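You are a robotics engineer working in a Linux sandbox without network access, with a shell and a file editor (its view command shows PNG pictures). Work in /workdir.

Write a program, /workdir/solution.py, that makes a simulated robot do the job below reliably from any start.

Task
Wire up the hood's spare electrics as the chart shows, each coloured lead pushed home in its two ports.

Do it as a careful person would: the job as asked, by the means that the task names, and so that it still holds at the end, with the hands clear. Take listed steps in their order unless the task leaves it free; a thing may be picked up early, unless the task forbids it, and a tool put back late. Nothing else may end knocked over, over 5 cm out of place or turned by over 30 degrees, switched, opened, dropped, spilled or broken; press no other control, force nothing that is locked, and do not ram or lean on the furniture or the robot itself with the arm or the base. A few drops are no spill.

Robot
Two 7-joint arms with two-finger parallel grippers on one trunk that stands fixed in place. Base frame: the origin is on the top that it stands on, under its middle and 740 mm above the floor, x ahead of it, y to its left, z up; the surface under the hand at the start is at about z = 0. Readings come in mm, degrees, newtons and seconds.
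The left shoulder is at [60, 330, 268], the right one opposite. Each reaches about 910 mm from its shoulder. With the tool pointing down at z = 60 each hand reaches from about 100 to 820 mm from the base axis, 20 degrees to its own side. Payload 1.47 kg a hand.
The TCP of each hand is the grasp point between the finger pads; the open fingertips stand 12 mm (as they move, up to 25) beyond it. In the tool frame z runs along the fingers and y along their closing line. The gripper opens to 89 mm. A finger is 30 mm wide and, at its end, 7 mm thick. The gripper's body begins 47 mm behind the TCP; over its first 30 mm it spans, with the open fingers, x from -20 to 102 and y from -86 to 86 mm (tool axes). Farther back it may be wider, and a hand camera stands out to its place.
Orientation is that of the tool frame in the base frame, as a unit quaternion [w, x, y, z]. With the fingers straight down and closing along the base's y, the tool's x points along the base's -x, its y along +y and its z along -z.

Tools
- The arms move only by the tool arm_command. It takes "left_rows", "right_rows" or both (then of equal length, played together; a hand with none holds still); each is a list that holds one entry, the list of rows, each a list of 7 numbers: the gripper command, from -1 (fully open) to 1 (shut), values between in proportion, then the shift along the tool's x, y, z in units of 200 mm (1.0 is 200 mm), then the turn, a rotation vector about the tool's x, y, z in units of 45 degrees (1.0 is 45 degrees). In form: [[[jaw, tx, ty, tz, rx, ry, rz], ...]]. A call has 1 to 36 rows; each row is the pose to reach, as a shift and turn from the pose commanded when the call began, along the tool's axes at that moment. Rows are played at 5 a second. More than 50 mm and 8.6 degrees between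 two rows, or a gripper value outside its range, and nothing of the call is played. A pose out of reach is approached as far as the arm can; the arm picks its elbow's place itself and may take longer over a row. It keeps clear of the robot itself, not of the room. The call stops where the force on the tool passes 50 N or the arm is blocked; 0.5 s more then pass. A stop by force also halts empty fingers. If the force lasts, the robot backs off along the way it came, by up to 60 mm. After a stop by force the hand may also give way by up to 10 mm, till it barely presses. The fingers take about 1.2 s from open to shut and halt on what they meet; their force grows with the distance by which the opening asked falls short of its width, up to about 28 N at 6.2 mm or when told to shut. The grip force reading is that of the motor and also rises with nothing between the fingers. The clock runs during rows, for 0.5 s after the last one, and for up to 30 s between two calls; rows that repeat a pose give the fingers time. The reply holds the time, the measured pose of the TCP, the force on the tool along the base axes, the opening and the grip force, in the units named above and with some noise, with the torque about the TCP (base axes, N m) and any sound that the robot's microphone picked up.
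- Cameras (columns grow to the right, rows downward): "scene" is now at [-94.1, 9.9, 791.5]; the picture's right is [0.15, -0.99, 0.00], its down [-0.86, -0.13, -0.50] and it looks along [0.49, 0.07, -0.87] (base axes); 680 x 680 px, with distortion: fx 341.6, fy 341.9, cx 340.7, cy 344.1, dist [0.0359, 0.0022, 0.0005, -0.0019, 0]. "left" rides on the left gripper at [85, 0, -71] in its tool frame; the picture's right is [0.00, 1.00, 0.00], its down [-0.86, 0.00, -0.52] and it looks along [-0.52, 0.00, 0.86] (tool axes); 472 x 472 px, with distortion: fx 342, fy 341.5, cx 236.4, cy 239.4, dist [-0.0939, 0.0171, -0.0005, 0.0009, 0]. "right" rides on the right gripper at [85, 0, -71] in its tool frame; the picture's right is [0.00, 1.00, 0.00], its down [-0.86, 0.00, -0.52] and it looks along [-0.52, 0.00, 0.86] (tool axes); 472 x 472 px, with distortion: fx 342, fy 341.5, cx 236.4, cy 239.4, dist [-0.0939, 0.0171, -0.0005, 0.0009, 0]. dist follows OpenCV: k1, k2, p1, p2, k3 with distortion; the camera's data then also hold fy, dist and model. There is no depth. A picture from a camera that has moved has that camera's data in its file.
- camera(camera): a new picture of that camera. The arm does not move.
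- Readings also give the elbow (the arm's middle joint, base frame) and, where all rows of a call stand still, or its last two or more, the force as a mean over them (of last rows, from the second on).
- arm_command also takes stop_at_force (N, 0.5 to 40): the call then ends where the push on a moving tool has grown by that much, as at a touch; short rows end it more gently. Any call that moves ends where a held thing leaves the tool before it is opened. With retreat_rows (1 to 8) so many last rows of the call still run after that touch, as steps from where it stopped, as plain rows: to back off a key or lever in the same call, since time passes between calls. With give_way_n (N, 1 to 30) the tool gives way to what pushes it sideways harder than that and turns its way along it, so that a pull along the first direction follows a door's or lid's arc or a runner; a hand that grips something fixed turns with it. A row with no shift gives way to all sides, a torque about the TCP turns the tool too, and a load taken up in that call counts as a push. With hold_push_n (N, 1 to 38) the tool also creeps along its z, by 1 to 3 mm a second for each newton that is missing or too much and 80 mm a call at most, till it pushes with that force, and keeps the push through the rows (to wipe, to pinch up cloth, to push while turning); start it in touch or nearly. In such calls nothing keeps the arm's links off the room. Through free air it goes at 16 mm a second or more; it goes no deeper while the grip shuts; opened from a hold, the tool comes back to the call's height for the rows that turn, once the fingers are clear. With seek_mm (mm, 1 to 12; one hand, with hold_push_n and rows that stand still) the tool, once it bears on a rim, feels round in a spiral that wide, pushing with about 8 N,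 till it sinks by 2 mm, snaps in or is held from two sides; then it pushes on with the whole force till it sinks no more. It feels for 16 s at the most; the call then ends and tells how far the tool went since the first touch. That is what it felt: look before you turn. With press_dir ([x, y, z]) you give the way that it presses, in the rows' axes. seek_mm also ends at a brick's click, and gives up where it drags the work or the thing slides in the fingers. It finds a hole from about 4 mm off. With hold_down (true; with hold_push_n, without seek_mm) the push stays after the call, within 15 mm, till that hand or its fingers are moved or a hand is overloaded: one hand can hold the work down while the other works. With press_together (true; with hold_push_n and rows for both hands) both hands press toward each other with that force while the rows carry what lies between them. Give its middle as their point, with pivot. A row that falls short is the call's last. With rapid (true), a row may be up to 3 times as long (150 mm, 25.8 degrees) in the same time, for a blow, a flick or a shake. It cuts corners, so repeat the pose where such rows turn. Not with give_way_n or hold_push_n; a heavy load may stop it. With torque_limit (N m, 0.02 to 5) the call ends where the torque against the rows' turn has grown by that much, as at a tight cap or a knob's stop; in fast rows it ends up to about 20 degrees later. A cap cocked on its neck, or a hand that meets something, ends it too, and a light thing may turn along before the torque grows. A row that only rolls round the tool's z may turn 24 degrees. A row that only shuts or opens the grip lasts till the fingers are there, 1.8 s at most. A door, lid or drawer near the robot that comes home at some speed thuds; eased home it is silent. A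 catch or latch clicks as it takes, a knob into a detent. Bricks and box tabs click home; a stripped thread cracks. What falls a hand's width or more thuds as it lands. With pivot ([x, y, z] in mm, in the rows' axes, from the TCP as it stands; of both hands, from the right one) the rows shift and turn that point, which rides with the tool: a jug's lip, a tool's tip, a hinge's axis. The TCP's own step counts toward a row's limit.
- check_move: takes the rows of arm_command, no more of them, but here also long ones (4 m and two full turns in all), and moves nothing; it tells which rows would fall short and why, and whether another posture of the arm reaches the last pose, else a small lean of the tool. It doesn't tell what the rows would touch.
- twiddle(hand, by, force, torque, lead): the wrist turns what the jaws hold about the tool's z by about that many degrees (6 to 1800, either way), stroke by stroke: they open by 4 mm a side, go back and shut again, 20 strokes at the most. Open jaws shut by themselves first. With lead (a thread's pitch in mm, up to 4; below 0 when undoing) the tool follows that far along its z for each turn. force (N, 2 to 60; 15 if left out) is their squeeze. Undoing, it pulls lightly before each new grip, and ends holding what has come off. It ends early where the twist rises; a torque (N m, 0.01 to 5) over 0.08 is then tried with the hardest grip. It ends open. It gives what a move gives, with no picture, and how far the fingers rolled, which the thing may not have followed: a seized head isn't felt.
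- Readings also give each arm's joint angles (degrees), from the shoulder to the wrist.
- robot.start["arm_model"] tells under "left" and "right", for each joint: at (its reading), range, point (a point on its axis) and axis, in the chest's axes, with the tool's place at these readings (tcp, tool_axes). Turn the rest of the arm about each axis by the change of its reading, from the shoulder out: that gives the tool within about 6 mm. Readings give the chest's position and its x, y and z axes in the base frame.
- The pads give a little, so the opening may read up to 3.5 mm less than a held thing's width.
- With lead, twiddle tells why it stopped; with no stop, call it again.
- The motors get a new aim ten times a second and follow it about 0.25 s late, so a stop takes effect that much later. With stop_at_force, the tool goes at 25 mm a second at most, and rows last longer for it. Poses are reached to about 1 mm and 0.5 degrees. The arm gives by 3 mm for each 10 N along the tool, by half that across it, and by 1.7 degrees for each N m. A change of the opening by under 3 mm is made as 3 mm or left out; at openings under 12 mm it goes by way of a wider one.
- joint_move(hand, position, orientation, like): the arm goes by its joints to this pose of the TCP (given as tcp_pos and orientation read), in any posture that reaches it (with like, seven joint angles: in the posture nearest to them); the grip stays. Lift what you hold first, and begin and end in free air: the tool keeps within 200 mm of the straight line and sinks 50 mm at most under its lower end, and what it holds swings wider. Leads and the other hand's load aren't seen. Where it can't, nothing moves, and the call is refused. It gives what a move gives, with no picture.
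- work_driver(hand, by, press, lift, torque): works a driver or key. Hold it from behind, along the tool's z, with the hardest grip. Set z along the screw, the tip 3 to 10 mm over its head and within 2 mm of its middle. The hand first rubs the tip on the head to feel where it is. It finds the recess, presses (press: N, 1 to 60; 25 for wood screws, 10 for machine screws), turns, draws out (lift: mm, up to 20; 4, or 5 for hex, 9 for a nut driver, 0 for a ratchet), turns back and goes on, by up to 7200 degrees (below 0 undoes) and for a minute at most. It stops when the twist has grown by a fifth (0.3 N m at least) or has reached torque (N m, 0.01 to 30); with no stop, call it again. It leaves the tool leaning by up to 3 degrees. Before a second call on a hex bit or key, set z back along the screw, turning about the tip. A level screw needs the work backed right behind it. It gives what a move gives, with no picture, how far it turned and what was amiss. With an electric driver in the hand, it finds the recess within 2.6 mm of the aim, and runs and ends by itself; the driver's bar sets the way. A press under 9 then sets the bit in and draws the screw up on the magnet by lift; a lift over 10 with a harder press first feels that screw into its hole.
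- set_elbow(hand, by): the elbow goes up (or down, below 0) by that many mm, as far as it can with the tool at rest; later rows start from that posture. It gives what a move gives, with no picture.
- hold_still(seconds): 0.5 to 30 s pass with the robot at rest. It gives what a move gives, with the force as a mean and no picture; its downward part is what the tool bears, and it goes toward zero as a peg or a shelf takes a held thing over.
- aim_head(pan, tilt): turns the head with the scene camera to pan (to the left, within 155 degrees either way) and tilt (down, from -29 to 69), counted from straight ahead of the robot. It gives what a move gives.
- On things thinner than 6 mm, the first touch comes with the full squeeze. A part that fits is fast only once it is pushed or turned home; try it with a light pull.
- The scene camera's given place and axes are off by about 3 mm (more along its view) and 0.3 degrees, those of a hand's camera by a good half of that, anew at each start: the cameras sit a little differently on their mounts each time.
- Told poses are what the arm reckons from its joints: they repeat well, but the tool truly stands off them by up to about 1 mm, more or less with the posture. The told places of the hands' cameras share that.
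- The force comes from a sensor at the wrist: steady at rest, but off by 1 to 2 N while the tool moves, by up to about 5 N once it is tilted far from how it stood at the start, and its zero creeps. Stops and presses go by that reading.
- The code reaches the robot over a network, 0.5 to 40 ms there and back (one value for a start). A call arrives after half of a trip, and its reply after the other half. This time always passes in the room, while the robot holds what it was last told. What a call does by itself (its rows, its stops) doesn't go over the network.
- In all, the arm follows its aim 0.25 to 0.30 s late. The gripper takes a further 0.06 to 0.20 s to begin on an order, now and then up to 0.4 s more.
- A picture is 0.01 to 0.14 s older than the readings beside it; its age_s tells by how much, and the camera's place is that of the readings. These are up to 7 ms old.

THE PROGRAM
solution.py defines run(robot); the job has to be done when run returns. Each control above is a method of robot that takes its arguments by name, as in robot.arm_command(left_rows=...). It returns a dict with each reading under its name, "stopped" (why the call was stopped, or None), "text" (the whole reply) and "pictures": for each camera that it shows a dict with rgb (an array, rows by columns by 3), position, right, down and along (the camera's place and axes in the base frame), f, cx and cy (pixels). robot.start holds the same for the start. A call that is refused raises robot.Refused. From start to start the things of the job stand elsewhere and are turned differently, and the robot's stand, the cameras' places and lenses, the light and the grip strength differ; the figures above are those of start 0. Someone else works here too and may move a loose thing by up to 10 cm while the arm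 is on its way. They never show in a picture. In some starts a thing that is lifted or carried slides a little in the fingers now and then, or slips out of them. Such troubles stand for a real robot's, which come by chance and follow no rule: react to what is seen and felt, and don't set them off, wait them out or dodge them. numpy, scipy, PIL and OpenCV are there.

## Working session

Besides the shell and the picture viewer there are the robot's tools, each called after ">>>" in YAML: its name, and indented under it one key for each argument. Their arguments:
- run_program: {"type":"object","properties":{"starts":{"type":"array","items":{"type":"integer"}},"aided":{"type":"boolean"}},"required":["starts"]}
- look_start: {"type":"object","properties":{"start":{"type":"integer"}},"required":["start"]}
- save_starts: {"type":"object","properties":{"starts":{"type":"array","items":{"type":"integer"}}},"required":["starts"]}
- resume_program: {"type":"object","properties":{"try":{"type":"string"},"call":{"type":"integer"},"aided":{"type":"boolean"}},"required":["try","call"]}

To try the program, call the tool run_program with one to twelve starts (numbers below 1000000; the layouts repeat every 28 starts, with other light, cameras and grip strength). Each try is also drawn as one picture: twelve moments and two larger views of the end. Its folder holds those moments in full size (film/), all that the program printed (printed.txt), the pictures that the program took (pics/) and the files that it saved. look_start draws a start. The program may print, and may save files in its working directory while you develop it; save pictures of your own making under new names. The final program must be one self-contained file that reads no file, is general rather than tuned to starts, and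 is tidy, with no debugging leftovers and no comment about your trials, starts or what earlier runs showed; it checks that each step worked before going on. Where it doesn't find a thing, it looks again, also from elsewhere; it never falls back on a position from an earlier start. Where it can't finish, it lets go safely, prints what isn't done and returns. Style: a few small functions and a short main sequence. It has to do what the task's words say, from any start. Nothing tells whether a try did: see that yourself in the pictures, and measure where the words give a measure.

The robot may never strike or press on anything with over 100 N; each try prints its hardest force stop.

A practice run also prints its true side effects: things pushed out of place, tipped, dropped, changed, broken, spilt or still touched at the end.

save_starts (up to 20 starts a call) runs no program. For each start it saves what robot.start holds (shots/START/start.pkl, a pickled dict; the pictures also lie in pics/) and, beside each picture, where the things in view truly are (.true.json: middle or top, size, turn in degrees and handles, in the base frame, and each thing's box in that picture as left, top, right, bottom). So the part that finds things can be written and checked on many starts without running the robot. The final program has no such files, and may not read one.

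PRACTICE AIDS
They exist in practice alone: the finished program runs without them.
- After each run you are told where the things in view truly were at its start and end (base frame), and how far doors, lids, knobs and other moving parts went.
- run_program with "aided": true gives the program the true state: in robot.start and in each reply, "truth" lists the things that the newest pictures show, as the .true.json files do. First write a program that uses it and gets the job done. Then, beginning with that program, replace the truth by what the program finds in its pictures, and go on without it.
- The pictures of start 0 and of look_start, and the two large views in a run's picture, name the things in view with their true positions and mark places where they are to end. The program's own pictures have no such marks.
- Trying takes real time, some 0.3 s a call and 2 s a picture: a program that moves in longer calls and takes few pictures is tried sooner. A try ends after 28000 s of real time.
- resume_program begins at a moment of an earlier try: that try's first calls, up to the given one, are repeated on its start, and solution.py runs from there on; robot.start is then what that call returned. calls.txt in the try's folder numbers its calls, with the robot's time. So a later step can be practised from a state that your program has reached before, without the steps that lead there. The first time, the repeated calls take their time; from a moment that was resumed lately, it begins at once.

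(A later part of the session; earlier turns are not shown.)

```bash
cd /workdir && sed -n 730,1076p core.py
```

```text
    for pan, tilt in ((0, 55), (30, 55), (-30, 55), (None, None)):
        board, score = match_board(pic)
        if score > .4:
            return board
        if pan is None:
            raise Stuck('the board of units was not found')
        robot.aim_head(pan=pan, tilt=tilt)
        pic = robot.camera(camera='scene')['pictures']['scene']


def cover(board, ports, plugs):
    """How badly a lead's cord, once it hangs between its ports, will lie over these plugs."""
    depth = 55 + np.sqrt(max((LEAD_LENGTH / 2 - 54) ** 2 - (np.ptp(ports) / 2) ** 2, 0))
    cord = board.at(*np.linspace([(-45, port) for port in ports], (-depth, np.mean(ports)), 20).T)
    return sum(np.exp(-(norm(cord - plug.middle, axis=-1).min() / 28) ** 2)
               * np.interp(board.local(plug.middle)[0], (-110, -60), (1, 3)) for plug in plugs)


class Job:
    """The two hands at the bench, the ports that they have filled and the loose plugs that they have seen."""

    def __init__(self, robot):
        self.board = find_board(robot)
        self.hands = [Hand(robot, side, self.board) for side in ('left', 'right')]
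        self.busy, self.chart, self.tried, self.awkward = None, {}, [], set()
        self.filled, self.sightings = {colour: [] for colour in TONES}, {colour: [] for colour in TONES}

    def call(self, hand):
        """Give the bench to one hand."""
        if hand is not self.busy:
            self.hands[hand.sign > 0].park()
            self.busy = hand
        return hand

    def able(self, *path):
        """The hands that can go along a path, the better placed one first."""
        def distance(hand):
            return max(norm(position - hand.arm.base) for position, _ in path) - 150 * (hand is self.busy)
        return (hand for hand in sorted(self.hands, key=distance) if hand.plan(*path))

    def send(self, *path):
        """The hand that has gone to above a path that it can follow; None if neither could."""
        return next((hand for hand in self.able(*path) if self.call(hand).travel(*path)), None)

    def read_chart(self):
        for ahead, left in ((-90, 0), (-70, 50), (-120, -30)):
            pose = self.board.pose(ahead, left, 380, 42)
            self.chart = self.send(pose) and match_chart(self.busy.picture(pose), self.board)
            if self.chart:
                return
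        raise Stuck('the chart could not be read')

    def measure_ports(self, hand, shift, turn):
        """Correct a hand's frame of the board on the ports of its side, as its own camera sees them."""
        pics = []
        for left in (60, 270 if turn else 130, 170, -40, 110):
            pose = self.board.pose(-75, left * hand.sign, 125, 25)
            if self.call(hand).travel(pose):
                pics.append(hand.picture(pose))
                board, share = match_ports(self.board, pics, shift, turn) if len(pics) > 1 else (None, 0)
                if share > .6:
                    hand.board = board
                    return board
        raise Stuck('the ports were not found')

    def view_of(self, place, up, height=PLUG_RADIUS):
        """The view from straight above a place, or from as near to that as a hand gets; None if none does."""
        ahead, left, _ = self.board.local(place)
        for inward, turn in product((0, 70, 140), (0, 50, -50, 100, -100)):
            eye = Frame(self.board.at(min(ahead, -25), left - inward * np.sign(left)), self.board.yaw + turn)
            pose = eye.pose(62, 0, up, -16)
            if self.send(pose):
                return TopView(self.busy.picture(pose), self.busy.board, height)

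    def look(self, place, up):
        """Look down on a place, and note the loose plugs there."""
        view = self.view_of(place, up)
        for colour in self.undone() if view else ():
            now = view.plugs(colour, self.chart[colour])
            earlier = [p for p in self.sightings[colour] if all(norm(p.middle - q.middle) > 15 for q in now)
                       and not view.shows(Frame(*p[:2]).at(*np.mgrid[-30:31:30, -30:31:30]))]
            self.sightings[colour] = now + earlier
        return view

    def loose(self, colour, need=SURE):
        return [plug for plug in self.sightings[colour] if plug.score > need]

    def order(self, colours):
        """The order of work in which the finished cords come to lie over the fewest loose plugs."""
        covers = {(a, b): cover(self.board, self.chart[a], self.loose(b)) for a, b in permutations(colours, 2)}
        return min(permutations(colours), key=lambda order: sum(map(covers.get, combinations(order, 2))))

    def times(self, point):
        """How often the fingers have been at a point in vain."""
        return sum(norm((point - other)[:2]) < 12 for other in self.tried)

    def choices(self, colour, plugs):
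        """Some plugs, the handiest first, each with a port: near by, and not across the lead's other loose plug."""
        def effort(choice):
            plug, port = choice
            left, *mates = [self.board.local(p.middle)[1] for p in [plug] + self.loose(colour)]
            across = len(ports) > 1 and any((port - mate) * np.sign(left - mate) < 30 for mate in mates if mate != left)
            return abs(port - left) + 300 * across - 500 * plug.score + 150 * self.times(plug.middle)

        ports = [port for port in self.chart[colour] if port not in self.filled[colour]]
        return sorted((min(product([plug], ports), key=effort) for plug in plugs), key=effort)

    def confirm(self, colour, need):
        """A close view of the handiest plug seen so far, from the side if it is hidden, and the plugs about it."""
        for _ in range(3):
            for plug, _ in self.choices(colour, self.loose(colour, need))[:1]:
                self.sightings[colour] = [p for p in self.sightings[colour] if p is not plug]
                for aside in (0, 100, -100):
                    view = self.look(plug.middle - 20 * heading(plug.yaw) + aside * self.board.axes[1], LOOK_Z)
                    seen = [p for p in view.plugs(colour, self.chart[colour]) if p.score > need] if view else []
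                    near = [p for p in seen if norm(p.middle - plug.middle) < 70]
                    if near:
                        return view, near
                    if seen:
                        break

    def find(self, colour, need):
        """As confirm, with a search of the bench if no plug turns up where one was last seen."""
        side = np.sign(np.mean(self.chart[colour]))
        for spot in None, (-110, 200), (-270, 200), (-110, 30), (-110, 370), (-270, -30), (-270, 430), (-110, -200):
            if spot:
                self.look(self.board.at(spot[0], side * (spot[1] + 80 * (need < SURE))), SURVEY_Z)
            found = self.confirm(colour, need)
            if found:
                return found

    def tilted(self, view, colour, plug):
        """A plug with how far a bent cord tilts its tip down, which makes it seem to turn as the camera goes by."""
        frame = Frame(*plug[:2])
        seen = [(*frame.local(view.board.at(*view.eye))[1:], 0)]
        for pose in (frame.pose(52, aside, LOOK_Z, -16) for aside in (90, -90)):
            if self.send(pose):
                pic = self.busy.picture(pose)
                same = [p for p in TopView(pic, self.busy.board).plugs(colour) if norm(p.middle - plug.middle) < 10]
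                seen += [(*frame.local(pic['position'])[1:], wrap(p.yaw - plug.yaw)) for p in same]
        aside, height, turn = np.transpose(seen)
        slope = aside / height - np.mean(aside / height)
        return plug._replace(tilt=np.clip(slope @ turn / (slope @ slope + .02), *TILTS))

    def blocked(self, hold):
        """Whether the units, the plugs in them or the wall leave no room for the hand."""
        fingers = hold.grip.at(*np.mgrid[-18 - hold.run_up:19:9, -22:23:11].reshape(2, -1))
        ahead, left, _ = self.board.local(fingers).T
        body = self.board.local(Frame(hold.grip.at(1.6 * hold.tilt), hold.grip.yaw + hold.flip).at(*OUTLINE.T))
        return (any(np.any((ahead > -42) & (abs(left - port) < 8)) for ports in self.filled.values() for port in ports)
                or np.any((body[:, 0] > -6) & (abs(body[:, 1] - 17) < 440)) or np.any(body[:, 1] < -BENCH))

    def rate(self, view, colour, holds):
        """Those holds for which there is room, each with the trouble that it may give."""
        def trouble(hold):
            repeats = self.times(hold.grip.origin) + self.times(hold.grip.at(-hold.run_up))
            return view.crowding(colour, hold, wired) + .8 * hold.run_up + .05 * hold.flip + 20 * repeats

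        wired = [name for name in TONES if self.filled[name]]
        return [(trouble(hold), hold) for hold in holds if not self.blocked(hold)]

    def open_places(self, colour):
        """Places behind the finished cords, each with the trouble that the robot and other plugs near it may give."""
        crowd = [(hand.arm.base, 290) for hand in self.hands] + [(np.zeros(3), 230)] + [(p, 60) for p in self.tried]
        crowd += [(plug.middle, 90) for other in TONES if other != colour for plug in self.loose(other)]
        return [(sum(max(room - norm((point - other)[:2]), 0) for other, room in crowd), point)
                for point in self.board.at(*np.mgrid[-250:-219:30, -330:331:30].reshape(2, -1))]

    def take(self, view, colour, plug, port, limit):
        """Try to take a plug by its body and push it home, if that gives little enough trouble."""
        for trouble, hold in sorted(self.rate(view, colour, [body_hold(plug), body_hold(plug, 24)]), key=first):
            hand = trouble < limit and self.send(*route(hold, self.board, port))
            if hand:
                grip_z = pick_up(hand, hold)
                if grip_z and deliver(hand, port, grip_z, min(5 + len(self.tried), 10)):
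                    self.filled[colour].append(port)
                    self.sightings[colour] = [p for p in self.sightings[colour] if norm(p.middle - plug.middle) > 9]
                else:
                    self.tried += [plug.middle, hold.grip.at(-hold.run_up)]
                return True
        return False

    def handholds(self, colour, plug, limit):
        """The best places to lift a loose lead by: a single cord near a plug, or else whatever of it is free."""
        def effort(choice):
            trouble, hold = choice
            return trouble + 3 * hold.radius + norm(hold.grip.origin - plug.middle) / 10

        for place in (plug.middle - 70 * heading(plug.yaw), plug.middle - 150 * self.board.axes[0]):
            view = self.view_of(place, LOOK_Z + 30, CORD_RADIUS)
            rated = self.rate(view, colour, loose_holds(view, colour, plug)) if view else []
            holds = [choice[1] for choice in sorted(rated, key=effort) if effort(choice) < limit + 15]
            yield from islice((hold for hold in holds if any(self.able(*way_in(hold), *way_out(hold)))), 3)

    def lay_out(self, colour, plug, limit):
        """Try to lift a loose lead clear of the others and lay it down in the open."""
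        def effort(pair):
            (trouble, near), (more, far) = pair
            return trouble + more + abs(norm(near - far) - 170) / 2 + norm(near - plug.middle) / 5

        pairs = sorted(permutations(self.open_places(colour), 2), key=effort)[:60:6]
        for hold in self.handholds(colour, plug, limit):
            for up, pair, turn in product((HANG_Z + 30, 230), pairs, (0, 40, -40)):
                places = [Frame(point, self.board.yaw + turn) for _, point in pair]
                hand = self.send(*way_in(hold), *way_to_lay(hold, *places, up))
                if hand:
                    if hand.grasp(way_in(hold), hold.radius, CORD_RADIUS):
                        hand.set_down(*way_to_lay(hold, *places, up))
                        self.sightings[colour] = [Plug(place.origin, place.yaw, 1) for place in places]
                    self.tried += [plug.middle, hold.grip.origin]
                    return True
        return False

    def lifts(self, colour, port):
        """Ways from a port to one of the lead's ports, high over an open place; as a last resort, the direct way."""
        def effort(choice):
            (trouble, point), goal = choice
            twisted = (self.board.local(point)[1] - goal) * (np.mean(self.chart[colour]) - goal) < 0
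            return trouble + abs(norm(point - self.board.at(-55, goal)) - 250) / 2 + 40 * twisted

        def onward(choice):
            (_, point), goal = choice
            landed = Plug(point, bearing(point - self.board.at(-55, goal)), 1)
            return any(self.able(*route(body_hold(landed), self.board, both - goal)))

        up, both = raised(port_pose(self.board, port, 49)), sum(self.chart[colour])
        choices = sorted(product(self.open_places(colour), self.chart[colour]), key=effort)
        for ((_, point), goal) in islice(filter(onward, choices), 20):
            for more, turn in product((100, 50, 10), (-30 * np.sign(port), 0)):
                yield (up, *hoist(Frame(point, self.board.yaw + turn), HANG_Z + more)), point, goal
        yield (up,), self.board.at(-150, port), both - port

    def draw_out(self, colour):
        """Unplug a lead's one end, lift the whole lead clear, let its other end down in the open and plug in again."""
        port, = self.filled[colour]
        for lift, point, goal in self.lifts(colour, port):
            hand = self.send(port_pose(self.board, port, -1), *lift, *way_to_port(self.board, goal))
            if hand:
                if not take_at_port(hand, port, -1):
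                    return False
                if hand.feel(port_pose(hand.board, port, 28, GRIP_Z - 2), force=38, pace=2) and hand.holds():
                    goal = goal if hand.carry(*lift) else port
                    self.filled[colour] = [goal] * deliver(hand, goal, GRIP_Z - 2, 8)
                else:
                    hand.let_go()
                    self.filled[colour] = [port] * press_again(hand, port, 2)
                    hand.let_go()
                self.sightings[colour] = [Plug(point, self.board.yaw, 1)]
                self.tried.append(point + 20 * self.board.axes[0])
                return True
        return False

    def advance(self, colour, attempt):
        """Take the most promising next step with a lead; tells whether there was one."""
        found = self.find(colour, SURE)
        if not found and self.check(set(self.chart[colour]) - set(self.filled[colour])):
            return True
        if not found and (attempt > 1 or not self.filled[colour]):
            found = self.find(colour, DOUBTFUL)
        view, plugs = found or (None, [])
        if colour in self.awkward:
            plugs = [self.tilted(view, colour, plug) for plug in plugs]
        for limit in np.array([40, 100, 180, 300]) + 15 * attempt:
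            if any(self.take(view, colour, plug, port, limit) for plug, port in self.choices(colour, plugs)):
                return True
            if self.draw_out(colour) if self.filled[colour] else plugs and self.lay_out(colour, plugs[0], limit):
                return True
        return False

    def plug_in(self, colour):
        """Fill one more of a colour's ports; tells whether that was done."""
        self.tried, count = [], len(self.filled[colour])
        for attempt in range(8):
            if not self.advance(colour, attempt) or len(self.filled[colour]) > count:
                break
            self.awkward.add(colour)
        return len(self.filled[colour]) > count

    def wire(self):
        """Fill the empty ports, first on the left and then on the right."""
        for side in (1, -1):
            colours = [colour for colour in self.undone() if np.mean(self.chart[colour]) * side > 0]
            for left in (110, 340) if colours else ():
                self.look(self.board.at(-120, side * left), SURVEY_Z)
            for colour in self.order(colours):
                while colour in self.undone() and self.plug_in(colour):
                    pass

    def owner(self, port):
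        return next(colour for colour, ports in self.chart.items() if port in ports)

    def gaps(self, ports):
        """How much farther than its neighbours each port's plug stands out; infinite where none is seen."""
        gaps = {}
        for group in np.split(PORTS[::-1], 4):
            if any(port in ports for port in group):
                view = self.view_of(self.board.at(-25, group.mean()), LOOK_Z, PORT_Z)
                seen = np.array([view.gap(self.owner(port), port) if view else np.inf for port in group])
                gaps.update(zip(group, seen - np.clip(np.median(seen), -3, 1)))
        return {port: gaps[port] for port in ports}

    def press(self, port, gap):
        """Push on the plug in a port; one that has never snapped in is laid down. Tells whether it is home."""
        hand = self.send(port_pose(self.board, port, 10), port_pose(self.board, port, -7))
        known = port in self.filled[self.owner(port)]
        if not hand or not press_again(hand, port, max(gap, 0) if gap < np.inf else 0):
            return known and gap < FLUSH
        if known or 'snap' in hand.heard:
            hand.let_go()
            return True
        hand.move(port_pose(hand.board, port, 26), pace=4)
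        hand.set_down(port_pose(hand.board, port, 130, CARRY_Z - 36))
        return False

    def check(self, ports):
        """Press on the plugs in some ports, as a tug on a cord can ease one out; tells whether there was one."""
        pressed = False
        for port, gap in self.gaps(ports).items():
            filled = self.filled[self.owner(port)]
            if port in filled or gap < np.inf:
                home, pressed = self.press(port, gap), True
                filled[:] = [other for other in filled if other != port] + [port] * int(home)
        return pressed

    def undone(self):
        return [colour for colour, ports in self.filled.items() if len(ports) < 2]


def run(robot):
    job = None
    try:
        job = Job(robot)
        job.read_chart()
        job.board = job.measure_ports(job.hands[0], shift=26, turn=3)
        job.measure_ports(job.hands[1], shift=10, turn=0)
        for _ in range(3):
            job.wire()
            job.check(PORTS)
            if not job.undone():
                break
    except (Stuck, robot.Refused) as trouble:
        print(f'Stopped: {trouble}')
    if job and job.busy:
        job.busy.set_down()
        job.busy.park()
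    undone = job.undone() if job else list(TONES)
    print('Not wired: ' + ', '.join(undone) if undone else 'All leads are wired and checked.')
```

```bash
cd /workdir && cp core.py solution.py && python -c "import solution" && python mock.py 7 2>&1 | tail -2; python ver.py 033_; ls v/ver*
```

```text
All leads are wired and checked.
v/ver0.png
v/ver1.png
```

>>> run_program:
  starts: [364,365,366,367,368,369,370,371,372,373,374,375]

```text
start 364: the program ran to its end; ended at 1997 s after 1076 calls; force stops 0; side effects: none; picture: runs/034_start364/film.png
truly, at the start (base frame, mm): green lead middle [284.0, 443.0, 2.0]; green plug middle [397.0, 438.0, 6.0], turned 79.0 degrees; green plug middle [390.0, 403.0, 6.0], turned 79.0 degrees; purple lead middle [225.0, 329.0, 2.0]; purple plug middle [336.0, 303.0, 6.0], turned 68.0 degrees; purple plug middle [322.0, 270.0, 6.0], turned 68.0 degrees; brown lead middle [282.0, 250.0, 2.0]; brown plug middle [395.0, 238.0, 6.0], turned 75.0 degrees; brown plug middle [386.0, 203.0, 6.0], turned 75.0 degrees; pink lead middle [228.0, 184.0, 2.0]; pink plug middle [329.0, 134.0, 6.0], turned 55.0 degrees; pink plug middle [308.0, 104.0, 6.0], turned 55.0 degrees; blue lead middle [309.0, 61.0, 2.0]; blue plug middle [420.0, 83.0, 6.0], turned 92.0 degrees; blue plug middle [421.0, 47.0, 6.0], turned 92.0 degrees; red lead middle [307.0, 7.0, 2.0]
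truly, at the end (base frame, mm): green lead middle [379.0, 182.0, 34.0]; green plug middle [454.0, 55.0, 42.0], turned 90.0 degrees; green plug middle [454.0, 310.0, 42.0], turned 90.0 degrees; purple lead middle [363.0, 133.0, 29.0]; purple plug middle [454.0, 25.0, 42.0], turned -87.0 degrees; purple plug middle [454.0, 245.0, 42.0], turned 89.0 degrees; brown lead middle [369.0, 241.0, 21.0]; brown plug middle [454.0, 370.0, 42.0], turned 90.0 degrees; brown plug middle [454.0, 115.0, 42.0], turned 90.0 degrees; pink lead middle [353.0, 144.0, 26.0]; pink plug middle [454.0, 85.0, 42.0], turned -88.0 degrees; pink plug middle [454.0, 215.0, 42.0], turned 90.0 degrees; blue lead middle [372.0, 242.0, 23.0]; blue plug middle [454.0, 145.0, 42.0], turned 90.0 degrees; blue plug middle [454.0, 340.0, 42.0], turned 90.0 degrees; red lead middle [351.0, -175.0, 21.0]
All leads are wired and checked.

start 365: the program ran to its end; ended at 1502 s after 825 calls; force stops 0; side effects: none; picture: runs/034_start365/film.png
truly, at the start (base frame, mm): green lead middle [244.0, 391.0, 2.0]; green plug middle [358.0, 392.0, 6.0], turned 81.0 degrees; green plug middle [352.0, 356.0, 6.0], turned 81.0 degrees; purple lead middle [242.0, 240.0, 2.0]; purple plug middle [354.0, 253.0, 6.0], turned 87.0 degrees; purple plug middle [353.0, 217.0, 6.0], turned 87.0 degrees; brown lead middle [194.0, 108.0, 3.0]; brown plug middle [290.0, 170.0, 6.0], turned 109.0 degrees; brown plug middle [303.0, 136.0, 6.0], turned 114.0 degrees; pink lead middle [217.0, 73.0, 3.0]; pink plug middle [331.0, 91.0, 6.0], turned 87.0 degrees; pink plug middle [326.0, 53.0, 6.0], turned 94.0 degrees; blue lead middle [236.0, 8.0, 2.0]; blue plug middle [348.0, 13.0, 6.0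], turned 84.0 degrees; blue plug middle [344.0, -23.0, 6.0], turned 84.0 degrees; red lead middle [205.0, -85.0, 2.0]
truly, at the end (base frame, mm): green lead middle [329.0, 132.0, 33.0]; green plug middle [404.0, 5.0, 42.0], turned 90.0 degrees; green plug middle [404.0, 260.0, 42.0], turned 90.0 degrees; purple lead middle [311.0, 82.0, 31.0]; purple plug middle [404.0, -25.0, 42.0], turned -90.0 degrees; purple plug middle [404.0, 195.0, 42.0], turned 90.0 degrees; brown lead middle [320.0, 191.0, 21.0]; brown plug middle [404.0, 320.0, 42.0], turned 90.0 degrees; brown plug middle [404.0, 65.0, 42.0], turned 90.0 degrees; pink lead middle [303.0, 93.0, 26.0]; pink plug middle [404.0, 35.0, 42.0], turned -89.0 degrees; pink plug middle [404.0, 165.0, 42.0], turned 90.0 degrees; blue lead middle [321.0, 192.0, 23.0]; blue plug middle [404.0, 95.0, 42.0], turned 90.0 degrees; blue plug middle [404.0, 290.0, 42.0], turned 90.0 degrees; red lead middle [317.0, -199.0, 28.0]
All leads are wired and checked.

start 366: the program ran to its end; ended at 1711 s after 921 calls; force stops 0; side effects: none; picture: runs/034_start366/film.png
truly, at the start (base frame, mm): green lead middle [248.0, 208.0, 2.0]; green plug middle [324.0, 292.0, 6.0], turned 128.0 degrees; green plug middle [346.0, 264.0, 6.0], turned 128.0 degrees; purple lead middle [313.0, 242.0, 6.0]; purple plug middle [425.0, 244.0, 6.0], turned 82.0 degrees; purple plug middle [420.0, 209.0, 6.0], turned 82.0 degrees; brown lead middle [209.0, 0.0, 2.0]; brown plug middle [318.0, 31.0, 6.0], turned 97.0 degrees; brown plug middle [322.0, -5.0, 6.0], turned 97.0 degrees; pink lead middle [309.0, 73.0, 2.0]; pink plug middle [417.0, 103.0, 6.0], turned 96.0 degrees; pink plug middle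 [421.0, 67.0, 6.0], turned 96.0 degrees; blue lead middle [294.0, -52.0, 4.0]; blue plug middle [405.0, -37.0, 6.0], turned 91.0 degrees; blue plug middle [407.0, -70.0, 6.0], turned 83.0 degrees; red lead middle [304.0, -89.0, 2.0]
truly, at the end (base frame, mm): green lead middle [372.0, 88.0, 32.0]; green plug middle [454.0, -45.0, 42.0], turned 90.0 degrees; green plug middle [454.0, 210.0, 42.0], turned 90.0 degrees; purple lead middle [360.0, 36.0, 22.0]; purple plug middle [454.0, 145.0, 42.0], turned 90.0 degrees; purple plug middle [454.0, -75.0, 42.0], turned 91.0 degrees; brown lead middle [375.0, 138.0, 28.0]; brown plug middle [454.0, 15.0, 42.0], turned -90.0 degrees; brown plug middle [454.0, 270.0, 42.0], turned 90.0 degrees; pink lead middle [350.0, 50.0, 18.0]; pink plug middle [454.0, 115.0, 42.0], turned 90.0 degrees; pink plug middle [454.0, -15.0, 42.0], turned 90.0 degrees; blue lead middle [372.0, 141.0, 24.0]; blue plug middle [454.0, 45.0, 42.0], turned 90.0 degrees; blue plug middle [454.0, 240.0, 42.0], turned 90.0 degrees; red lead middle [363.0, -274.0, 22.0]
All leads are wired and checked.

start 367: the program ran to its end; ended at 1226 s after 733 calls; force stops 0; side effects: none; picture: runs/034_start367/film.png
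truly, at the start (base frame, mm): green lead middle [233.0, 264.0, 2.0]; green plug middle [343.0, 293.0, 6.0], turned 96.0 degrees; green plug middle [346.0, 257.0, 6.0], turned 96.0 degrees; purple lead middle [208.0, 206.0, 2.0]; purple plug middle [321.0, 213.0, 6.0], turned 85.0 degrees; purple plug middle [318.0, 177.0, 6.0], turned 85.0 degrees; brown lead middle [289.0, 138.0, 2.0]; brown plug middle [402.0, 152.0, 6.0], turned 88.0 degrees; brown plug middle [400.0, 116.0, 6.0], turned 88.0 degrees; pink lead middle [308.0, 52.0, 2.0]; pink plug middle [418.0, 78.0, 6.0], turned 94.0 degrees; pink plug middle [420.0, 42.0, 6.0], turned 94.0 degrees; blue lead middle [244.0, -41.0, 2.0]; blue plug middle [356.0, -25.0, 6.0], turned 89.0 degrees; blue plug middle [355.0, -61.0, 6.0], turned 89.0 degrees; red lead middle [286.0, -105.0, 2.0]
truly, at the end (base frame, mm): green lead middle [380.0, 82.0, 36.0]; green plug middle [454.0, -45.0, 42.0], turned 90.0 degrees; green plug middle [454.0, 210.0, 42.0], turned 90.0 degrees; purple lead middle [376.0, 35.0, 27.0]; purple plug middle [454.0, -75.0, 42.0], turned 90.0 degrees; purple plug middle [454.0, 145.0, 42.0], turned 90.0 degrees; brown lead middle [368.0, 142.0, 20.0]; brown plug middle [454.0, 270.0, 42.0], turned 90.0 degrees; brown plug middle [454.0, 15.0, 42.0], turned 90.0 degrees; pink lead middle [350.0, 51.0, 18.0]; pink plug middle [454.0, 115.0, 42.0], turned 90.0 degrees; pink plug middle [454.0, -15.0, 42.0], turned 90.0 degrees; blue lead middle [374.0, 143.0, 24.0]; blue plug middle [454.0, 45.0, 42.0], turned 90.0 degrees; blue plug middle [454.0, 240.0, 42.0], turned 90.0 degrees; red lead middle [363.0, -274.0, 25.0]
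All leads are wired and checked.

start 368: the program ran to its end; ended at 1786 s after 985 calls; force stops 0; side effects: none; picture: runs/034_start368/film.png
truly, at the start (base frame, mm): green lead middle [311.0, 282.0, 2.0]; green plug middle [424.0, 281.0, 6.0], turned 80.0 degrees; green plug middle [418.0, 246.0, 6.0], turned 80.0 degrees; purple lead middle [242.0, 163.0, 2.0]; purple plug middle [356.0, 161.0, 6.0], turned 80.0 degrees; purple plug middle [349.0, 126.0, 6.0], turned 80.0 degrees; brown lead middle [295.0, 9.0, 4.0]; brown plug middle [389.0, 73.0, 6.0], turned 115.0 degrees; brown plug middle [403.0, 40.0, 6.0], turned 114.0 degrees; pink lead middle [281.0, -20.0, 3.0]; pink plug middle [393.0, -4.0, 6.0], turned 87.0 degrees; pink plug middle [392.0, -42.0, 6.0], turned 91.0 degrees; blue lead middle [238.0, -105.0, 2.0]; blue plug middle [350.0, -90.0, 6.0], turned 88.0 degrees; blue plug middle [349.0, -126.0, 6.0], turned 88.0 degrees; red lead middle [251.0, -186.0, 2.0]
truly, at the end (base frame, mm): green lead middle [378.0, 33.0, 35.0]; green plug middle [454.0, -95.0, 42.0], turned 90.0 degrees; green plug middle [454.0, 160.0, 42.0], turned 90.0 degrees; purple lead middle [362.0, -12.0, 26.0]; purple plug middle [454.0, -125.0, 42.0], turned 90.0 degrees; purple plug middle [454.0, 95.0, 42.0], turned -90.0 degrees; brown lead middle [369.0, 91.0, 23.0]; brown plug middle [454.0, 220.0, 42.0], turned 90.0 degrees; brown plug middle [454.0, -35.0, 42.0], turned 90.0 degrees; pink lead middle [352.0, 2.0, 18.0]; pink plug middle [454.0, 65.0, 42.0], turned 90.0 degrees; pink plug middle [454.0, -65.0, 42.0], turned 91.0 degrees; blue lead middle [371.0, 92.0, 29.0]; blue plug middle [454.0, -5.0, 42.0], turned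 90.0 degrees; blue plug middle [454.0, 190.0, 42.0], turned 90.0 degrees; red lead middle [367.0, -332.0, 34.0]
All leads are wired and checked.

start 369: the program ran to its end; ended at 1570 s after 917 calls; force stops 0; side effects: none; picture: runs/034_start369/film.png
truly, at the start (base frame, mm): green lead middle [283.0, 382.0, 2.0]; green plug middle [396.0, 369.0, 6.0], turned 75.0 degrees; green plug middle [386.0, 334.0, 6.0], turned 75.0 degrees; purple lead middle [260.0, 237.0, 2.0]; purple plug middle [371.0, 260.0, 6.0], turned 93.0 degrees; purple plug middle [372.0, 224.0, 6.0], turned 93.0 degrees; brown lead middle [284.0, 176.0, 2.0]; brown plug middle [397.0, 182.0, 6.0], turned 84.0 degrees; brown plug middle [393.0, 146.0, 6.0], turned 84.0 degrees; pink lead middle [208.0, 61.0, 4.0]; pink plug middle [317.0, 87.0, 6.0], turned 98.0 degrees; pink plug middle [321.0, 53.0, 6.0], turned 94.0 degrees; blue lead middle [288.0, 62.0, 2.0]; blue plug middle [399.0, 42.0, 6.0], turned 71.0 degrees; blue plug middle [387.0, 8.0, 6.0], turned 71.0 degrees; red lead middle [264.0, -115.0, 2.0]
truly, at the end (base frame, mm): green lead middle [377.0, 133.0, 34.0]; green plug middle [454.0, 5.0, 42.0], turned 90.0 degrees; green plug middle [454.0, 260.0, 42.0], turned 90.0 degrees; purple lead middle [360.0, 84.0, 23.0]; purple plug middle [454.0, 195.0, 42.0], turned 90.0 degrees; purple plug middle [454.0, -25.0, 42.0], turned 90.0 degrees; brown lead middle [369.0, 192.0, 22.0]; brown plug middle [454.0, 320.0, 42.0], turned 90.0 degrees; brown plug middle [454.0, 65.0, 42.0], turned 90.0 degrees; pink lead middle [366.0, 92.0, 25.0]; pink plug middle [454.0, 165.0, 42.0], turned -90.0 degrees; pink plug middle [454.0, 35.0,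 42.0], turned -90.0 degrees; blue lead middle [370.0, 184.0, 26.0]; blue plug middle [454.0, 95.0, 42.0], turned 90.0 degrees; blue plug middle [454.0, 290.0, 42.0], turned 90.0 degrees; red lead middle [361.0, -207.0, 30.0]
All leads are wired and checked.

start 370: the program ran to its end; ended at 1844 s after 989 calls; force stops 0; side effects: none; picture: runs/034_start370/film.png
truly, at the start (base frame, mm): green lead middle [217.0, 410.0, 3.0]; green plug middle [330.0, 417.0, 6.0], turned 85.0 degrees; green plug middle [326.0, 382.0, 6.0], turned 83.0 degrees; purple lead middle [308.0, 374.0, 2.0]; purple plug middle [414.0, 414.0, 6.0], turned 101.0 degrees; purple plug middle [421.0, 379.0, 6.0], turned 101.0 degrees; brown lead middle [233.0, 270.0, 2.0]; brown plug middle [344.0, 295.0, 6.0], turned 94.0 degrees; brown plug middle [346.0, 259.0, 6.0], turned 94.0 degrees; pink lead middle [256.0, 209.0, 2.0]; pink plug middle [368.0, 215.0, 6.0], turned 84.0 degrees; pink plug middle [365.0, 179.0, 6.0], turned 84.0 degrees; blue lead middle [254.0, 130.0, 2.0]; blue plug middle [366.0, 116.0, 6.0], turned 74.0 degrees; blue plug middle [356.0, 81.0, 6.0], turned 74.0 degrees; red lead middle [311.0, 1.0, 2.0]
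truly, at the end (base frame, mm): green lead middle [387.0, 225.0, 46.0]; green plug middle [454.0, 106.0, 42.0], turned -90.0 degrees; green plug middle [454.0, 360.0, 42.0], turned 94.0 degrees; purple lead middle [379.0, 181.0, 32.0]; purple plug middle [454.0, 75.0, 42.0], turned 89.0 degrees; purple plug middle [454.0, 295.0, 42.0], turned 90.0 degrees; brown lead middle [403.0, 295.0, 32.0]; brown plug middle [454.0, 166.0, 42.0], turned -91.0 degrees; brown plug middle [454.0, 420.0, 42.0], turned 92.0 degrees; pink lead middle [350.0, 198.0, 19.0]; pink plug middle [454.0, 265.0, 42.0], turned 90.0 degrees; pink plug middle [454.0, 135.0, 42.0], turned 90.0 degrees; blue lead middle [376.0, 285.0, 30.0]; blue plug middle [454.0, 195.0, 42.0], turned 89.0 degrees; blue plug middle [454.0, 390.0, 42.0], turned 90.0 degrees; red lead middle [363.0, -124.0, 22.0]
All leads are wired and checked.

start 371: the program ran to its end; ended at 1743 s after 946 calls; force stops 0; side effects: none; picture: runs/034_start371/film.png
truly, at the start (base frame, mm): green lead middle [177.0, 211.0, 2.0]; green plug middle [274.0, 269.0, 6.0], turned 112.0 degrees; green plug middle [288.0, 235.0, 6.0], turned 112.0 degrees; purple lead middle [294.0, 207.0, 6.0]; purple plug middle [406.0, 215.0, 6.0], turned 83.0 degrees; purple plug middle [402.0, 179.0, 6.0], turned 83.0 degrees; brown lead middle [222.0, 141.0, 4.0]; brown plug middle [335.0, 129.0, 6.0], turned 75.0 degrees; brown plug middle [324.0, 95.0, 6.0], turned 74.0 degrees; pink lead middle [290.0, 109.0, 2.0]; pink plug middle [403.0, 110.0, 6.0], turned 82.0 degrees; pink plug middle [397.0, 74.0, 6.0], turned 81.0 degrees; blue lead middle [292.0, 4.0, 2.0]; blue plug middle [400.0, 35.0, 6.0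], turned 97.0 degrees; blue plug middle [404.0, -1.0, 6.0], turned 97.0 degrees; red lead middle [285.0, -70.0, 2.0]
truly, at the end (base frame, mm): green lead middle [374.0, 82.0, 36.0]; green plug middle [454.0, -45.0, 42.0], turned 90.0 degrees; green plug middle [454.0, 210.0, 42.0], turned 90.0 degrees; purple lead middle [372.0, 37.0, 31.0]; purple plug middle [454.0, -75.0, 42.0], turned 90.0 degrees; purple plug middle [454.0, 145.0, 42.0], turned 90.0 degrees; brown lead middle [375.0, 152.0, 31.0]; brown plug middle [454.0, 270.0, 42.0], turned -90.0 degrees; brown plug middle [454.0, 15.0, 42.0], turned -90.0 degrees; pink lead middle [350.0, 50.0, 19.0]; pink plug middle [454.0, 115.0, 42.0], turned 90.0 degrees; pink plug middle [454.0, -15.0, 42.0], turned 90.0 degrees; blue lead middle [357.0, 143.0, 19.0]; blue plug middle [454.0, 240.0, 42.0], turned 90.0 degrees; blue plug middle [454.0, 45.0, 42.0], turned 90.0 degrees; red lead middle [362.0, -275.0, 33.0]
All leads are wired and checked.

start 372: the program ran to its end; ended at 2597 s after 1660 calls; force stops 0; side effects: none; picture: runs/034_start372/film.png
truly, at the start (base frame, mm): green lead middle [-46.0, 159.0, 2.0]; green plug middle [41.0, 231.0, 6.0], turned 120.0 degrees; green plug middle [59.0, 200.0, 6.0], turned 120.0 degrees; purple lead middle [30.0, 98.0, 2.0]; purple plug middle [125.0, 159.0, 6.0], turned 114.0 degrees; purple plug middle [139.0, 126.0, 6.0], turned 114.0 degrees; brown lead middle [116.0, -37.0, 2.0]; brown plug middle [173.0, 61.0, 6.0], turned 141.0 degrees; brown plug middle [200.0, 38.0, 6.0], turned 138.0 degrees; pink lead middle [121.0, -101.0, 3.0]; pink plug middle [197.0, -24.0, 6.0], turned 127.0 degrees; pink plug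 middle [224.0, -46.0, 6.0], turned 123.0 degrees; blue lead middle [234.0, -91.0, 2.0]; blue plug middle [271.0, 17.0, 6.0], turned 146.0 degrees; blue plug middle [301.0, -4.0, 6.0], turned 146.0 degrees; red lead middle [304.0, -163.0, 3.0]
truly, at the end (base frame, mm): green lead middle [203.0, 34.0, 29.0]; green plug middle [353.0, 6.0, 42.0], turned -46.0 degrees; green plug middle [173.0, 187.0, 42.0], turned 135.0 degrees; purple lead middle [244.0, 29.0, 27.0]; purple plug middle [374.0, -15.0, 42.0], turned 135.0 degrees; purple plug middle [218.0, 141.0, 42.0], turned 135.0 degrees; brown lead middle [163.0, 83.0, 29.0]; brown plug middle [310.0, 49.0, 42.0], turned 135.0 degrees; brown plug middle [130.0, 229.0, 42.0], turned 135.0 degrees; pink lead middle [227.0, 9.0, 26.0]; pink plug middle [240.0, 120.0, 42.0], turned -45.0 degrees; pink plug middle [332.0, 28.0, 42.0], turned -45.0 degrees; blue lead middle [190.0, 75.0, 27.0]; blue plug middle [289.0, 70.0, 42.0], turned 135.0 degrees; blue plug middle [151.0, 208.0, 42.0], turned 136.0 degrees; red lead middle [434.0, -179.0, 31.0]
Not wired: black

start 373: the program ran to its end; ended at 1391 s after 795 calls; force stops 0; side effects: none; picture: runs/034_start373/film.png
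truly, at the start (base frame, mm): green lead middle [294.0, 278.0, 2.0]; green plug middle [403.0, 307.0, 6.0], turned 95.0 degrees; green plug middle [407.0, 271.0, 6.0], turned 95.0 degrees; purple lead middle [213.0, 214.0, 2.0]; purple plug middle [326.0, 204.0, 6.0], turned 76.0 degrees; purple plug middle [317.0, 169.0, 6.0], turned 76.0 degrees; brown lead middle [231.0, 109.0, 2.0]; brown plug middle [342.0, 127.0, 6.0], turned 90.0 degrees; brown plug middle [343.0, 91.0, 6.0], turned 90.0 degrees; pink lead middle [213.0, 30.0, 2.0]; pink plug middle [324.0, 44.0, 6.0], turned 88.0 degrees; pink plug middle [323.0, 8.0, 6.0], turned 88.0 degrees; blue lead middle [286.0, -40.0, 2.0]; blue plug middle [397.0, -18.0, 6.0], turned 92.0 degrees; blue plug middle [398.0, -54.0, 6.0], turned 92.0 degrees; red lead middle [290.0, -152.0, 2.0]
truly, at the end (base frame, mm): green lead middle [367.0, 83.0, 25.0]; green plug middle [454.0, 210.0, 42.0], turned 90.0 degrees; green plug middle [454.0, -45.0, 42.0], turned 89.0 degrees; purple lead middle [378.0, 35.0, 27.0]; purple plug middle [454.0, -75.0, 42.0], turned 90.0 degrees; purple plug middle [454.0, 145.0, 42.0], turned 90.0 degrees; brown lead middle [369.0, 142.0, 21.0]; brown plug middle [454.0, 270.0, 42.0], turned 90.0 degrees; brown plug middle [454.0, 15.0, 42.0], turned 90.0 degrees; pink lead middle [349.0, 50.0, 20.0]; pink plug middle [454.0, 115.0, 42.0], turned 90.0 degrees; pink plug middle [454.0, -15.0, 42.0], turned 90.0 degrees; blue lead middle [372.0, 142.0, 23.0]; blue plug middle [454.0, 45.0, 42.0], turned 90.0 degrees; blue plug middle [454.0, 240.0, 42.0], turned 90.0 degrees; red lead middle [367.0, -249.0, 28.0]
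All leads are wired and checked.

start 374: the program ran to its end; ended at 1522 s after 855 calls; force stops 0; side effects: none; picture: runs/034_start374/film.png
truly, at the start (base frame, mm): green lead middle [257.0, 325.0, 2.0]; green plug middle [368.0, 303.0, 6.0], turned 70.0 degrees; green plug middle [355.0, 269.0, 6.0], turned 70.0 degrees; purple lead middle [277.0, 238.0, 2.0]; purple plug middle [385.0, 206.0, 6.0], turned 64.0 degrees; purple plug middle [370.0, 173.0, 6.0], turned 64.0 degrees; brown lead middle [310.0, 110.0, 2.0]; brown plug middle [422.0, 127.0, 6.0], turned 90.0 degrees; brown plug middle [421.0, 92.0, 6.0], turned 90.0 degrees; pink lead middle [267.0, 50.0, 2.0]; pink plug middle [380.0, 52.0, 6.0], turned 82.0 degrees; pink plug middle [375.0, 16.0, 6.0], turned 82.0 degrees; blue lead middle [282.0, -28.0, 2.0]; blue plug middle [395.0, -33.0, 6.0], turned 78.0 degrees; blue plug middle [387.0, -68.0, 6.0], turned 78.0 degrees; red lead middle [243.0, -123.0, 2.0]
truly, at the end (base frame, mm): green lead middle [380.0, 82.0, 34.0]; green plug middle [454.0, -45.0, 42.0], turned 90.0 degrees; green plug middle [454.0, 210.0, 42.0], turned 90.0 degrees; purple lead middle [364.0, 32.0, 30.0]; purple plug middle [454.0, -75.0, 42.0], turned -87.0 degrees; purple plug middle [454.0, 145.0, 42.0], turned -90.0 degrees; brown lead middle [370.0, 142.0, 21.0]; brown plug middle [454.0, 270.0, 42.0], turned 90.0 degrees; brown plug middle [454.0, 15.0, 42.0], turned 90.0 degrees; pink lead middle [352.0, 45.0, 27.0]; pink plug middle [454.0, -15.0, 42.0], turned -87.0 degrees; pink plug middle [454.0, 115.0, 42.0], turned 90.0 degrees; blue lead middle [372.0, 143.0, 24.0]; blue plug middle [454.0, 45.0, 42.0], turned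 90.0 degrees; blue plug middle [454.0, 240.0, 42.0], turned 90.0 degrees; red lead middle [363.0, -275.0, 26.0]
All leads are wired and checked.

start 375: the program ran to its end; ended at 1624 s after 898 calls; force stops 0; side effects: none; picture: runs/034_start375/film.png
truly, at the start (base frame, mm): green lead middle [263.0, 349.0, 2.0]; green plug middle [360.0, 407.0, 6.0], turned 112.0 degrees; green plug middle [374.0, 374.0, 6.0], turned 112.0 degrees; purple lead middle [209.0, 212.0, 4.0]; purple plug middle [284.0, 299.0, 6.0], turned 134.0 degrees; purple plug middle [304.0, 271.0, 6.0], turned 127.0 degrees; brown lead middle [265.0, 228.0, 3.0]; brown plug middle [379.0, 245.0, 6.0], turned 88.0 degrees; brown plug middle [374.0, 207.0, 6.0], turned 94.0 degrees; pink lead middle [212.0, 107.0, 2.0]; pink plug middle [319.0, 143.0, 6.0], turned 99.0 degrees; pink plug middle [325.0, 107.0, 6.0], turned 99.0 degrees; blue lead middle [346.0, 94.0, 9.0]; blue plug middle [419.0, 155.0, 6.0], turned 77.0 degrees; blue plug middle [411.0, 120.0, 6.0], turned 77.0 degrees; red lead middle [293.0, 62.0, 2.0]
truly, at the end (base frame, mm): green lead middle [371.0, 185.0, 32.0]; green plug middle [454.0, 55.0, 42.0], turned 89.0 degrees; green plug middle [454.0, 310.0, 42.0], turned 90.0 degrees; purple lead middle [382.0, 139.0, 40.0]; purple plug middle [454.0, 245.0, 42.0], turned 90.0 degrees; purple plug middle [454.0, 25.0, 42.0], turned 89.0 degrees; brown lead middle [372.0, 230.0, 34.0]; brown plug middle [454.0, 370.0, 42.0], turned 90.0 degrees; brown plug middle [454.0, 115.0, 42.0], turned 90.0 degrees; pink lead middle [370.0, 151.0, 31.0]; pink plug middle [454.0, 215.0, 42.0], turned -90.0 degrees; pink plug middle [454.0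, 85.0, 42.0], turned 90.0 degrees; blue lead middle [387.0, 208.0, 26.0]; blue plug middle [454.0, 340.0, 42.0], turned 90.0 degrees; blue plug middle [454.0, 145.0, 42.0], turned -91.0 degrees; red lead middle [353.0, -181.0, 30.0]
All leads are wired and checked.
```

```bash
cd /workdir; python ver.py 034_; for d in runs/034_*; do echo $d $(grep -c -i thud $d/calls.txt) $(ls $d/pics | wc -l); done; ls runs/034_start372; head -c 1500 runs/034_start372/calls.txt
```

```text
runs/034_start364 0 170
runs/034_start365 0 94
runs/034_start366 0 126
runs/034_start367 0 78
runs/034_start368 0 148
runs/034_start369 0 136
runs/034_start370 0 148
runs/034_start371 0 128
runs/034_start372 0 280
runs/034_start373 0 90
runs/034_start374 0 110
runs/034_start375 0 120
calls.txt
film
film.png
pics
printed.txt
solution.py
1 3.4 s joint_move
2 5.9 s joint_move
3 10.6 s joint_move
4 11.8 s joint_move
5 11.8 s check_move
6 13.6 s arm_command
7 13.6 s camera
8 15.6 s joint_move
9 18.1 s joint_move
10 18.1 s check_move
11 20.3 s arm_command
12 20.4 s camera
13 21.3 s arm_command
14 22.8 s joint_move
15 22.8 s check_move
16 23.5 s arm_command
17 23.5 s camera
18 25.6 s arm_command
19 28.1 s joint_move
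20 30.0 s joint_move
21 30.0 s check_move
22 31.0 s arm_command
23 31.0 s camera
24 31.9 s arm_command
25 33.1 s joint_move
26 33.1 s check_move
27 34.0 s arm_command
28 34.1 s camera
29 35.2 s arm_command
30 37.2 s joint_move
31 39.1 s joint_move
32 39.1 s check_move
33 39.9 s arm_command
34 39.9 s camera
35 43.9 s joint_move
36 44.0 s check_move
37 44.7 s arm_command
38 44.7 s camera
39 48.4 s joint_move
40 54.1 s joint_move
41 55.4 s joint_move
42 55.4 s check_move
43 56.1 s arm_command
44 56.2 s camera
45 59.3 s joint_move
46 59.3 s check_move
47 60.5 s arm_command
48 64.0 s arm_command
49 65.3 s arm_command
50 66.7 s arm_command
51 70.1 s arm_command
52 76.2 s arm_command
53 78.5 s arm_command
54 80.5 s arm_command
55 81.2 s arm_command
56 82.3 s arm_command
57 83.3 s arm_command
58 84.5 s arm_command
59 85.4 s arm_command
60 87.4 s joint_move
61 87.4 s check_move
62 88.1 s arm_command
63 88.1 s camera
64 91.2 s joint_move
65 91.2 s check_move
66 92.3 s arm_command
67 96.3 s arm_command
68 97.5 s arm_command
69 98.9 s arm_command
70 102.3 s arm_command
71 116.8 s arm_command
72 119.2 s arm_command
```

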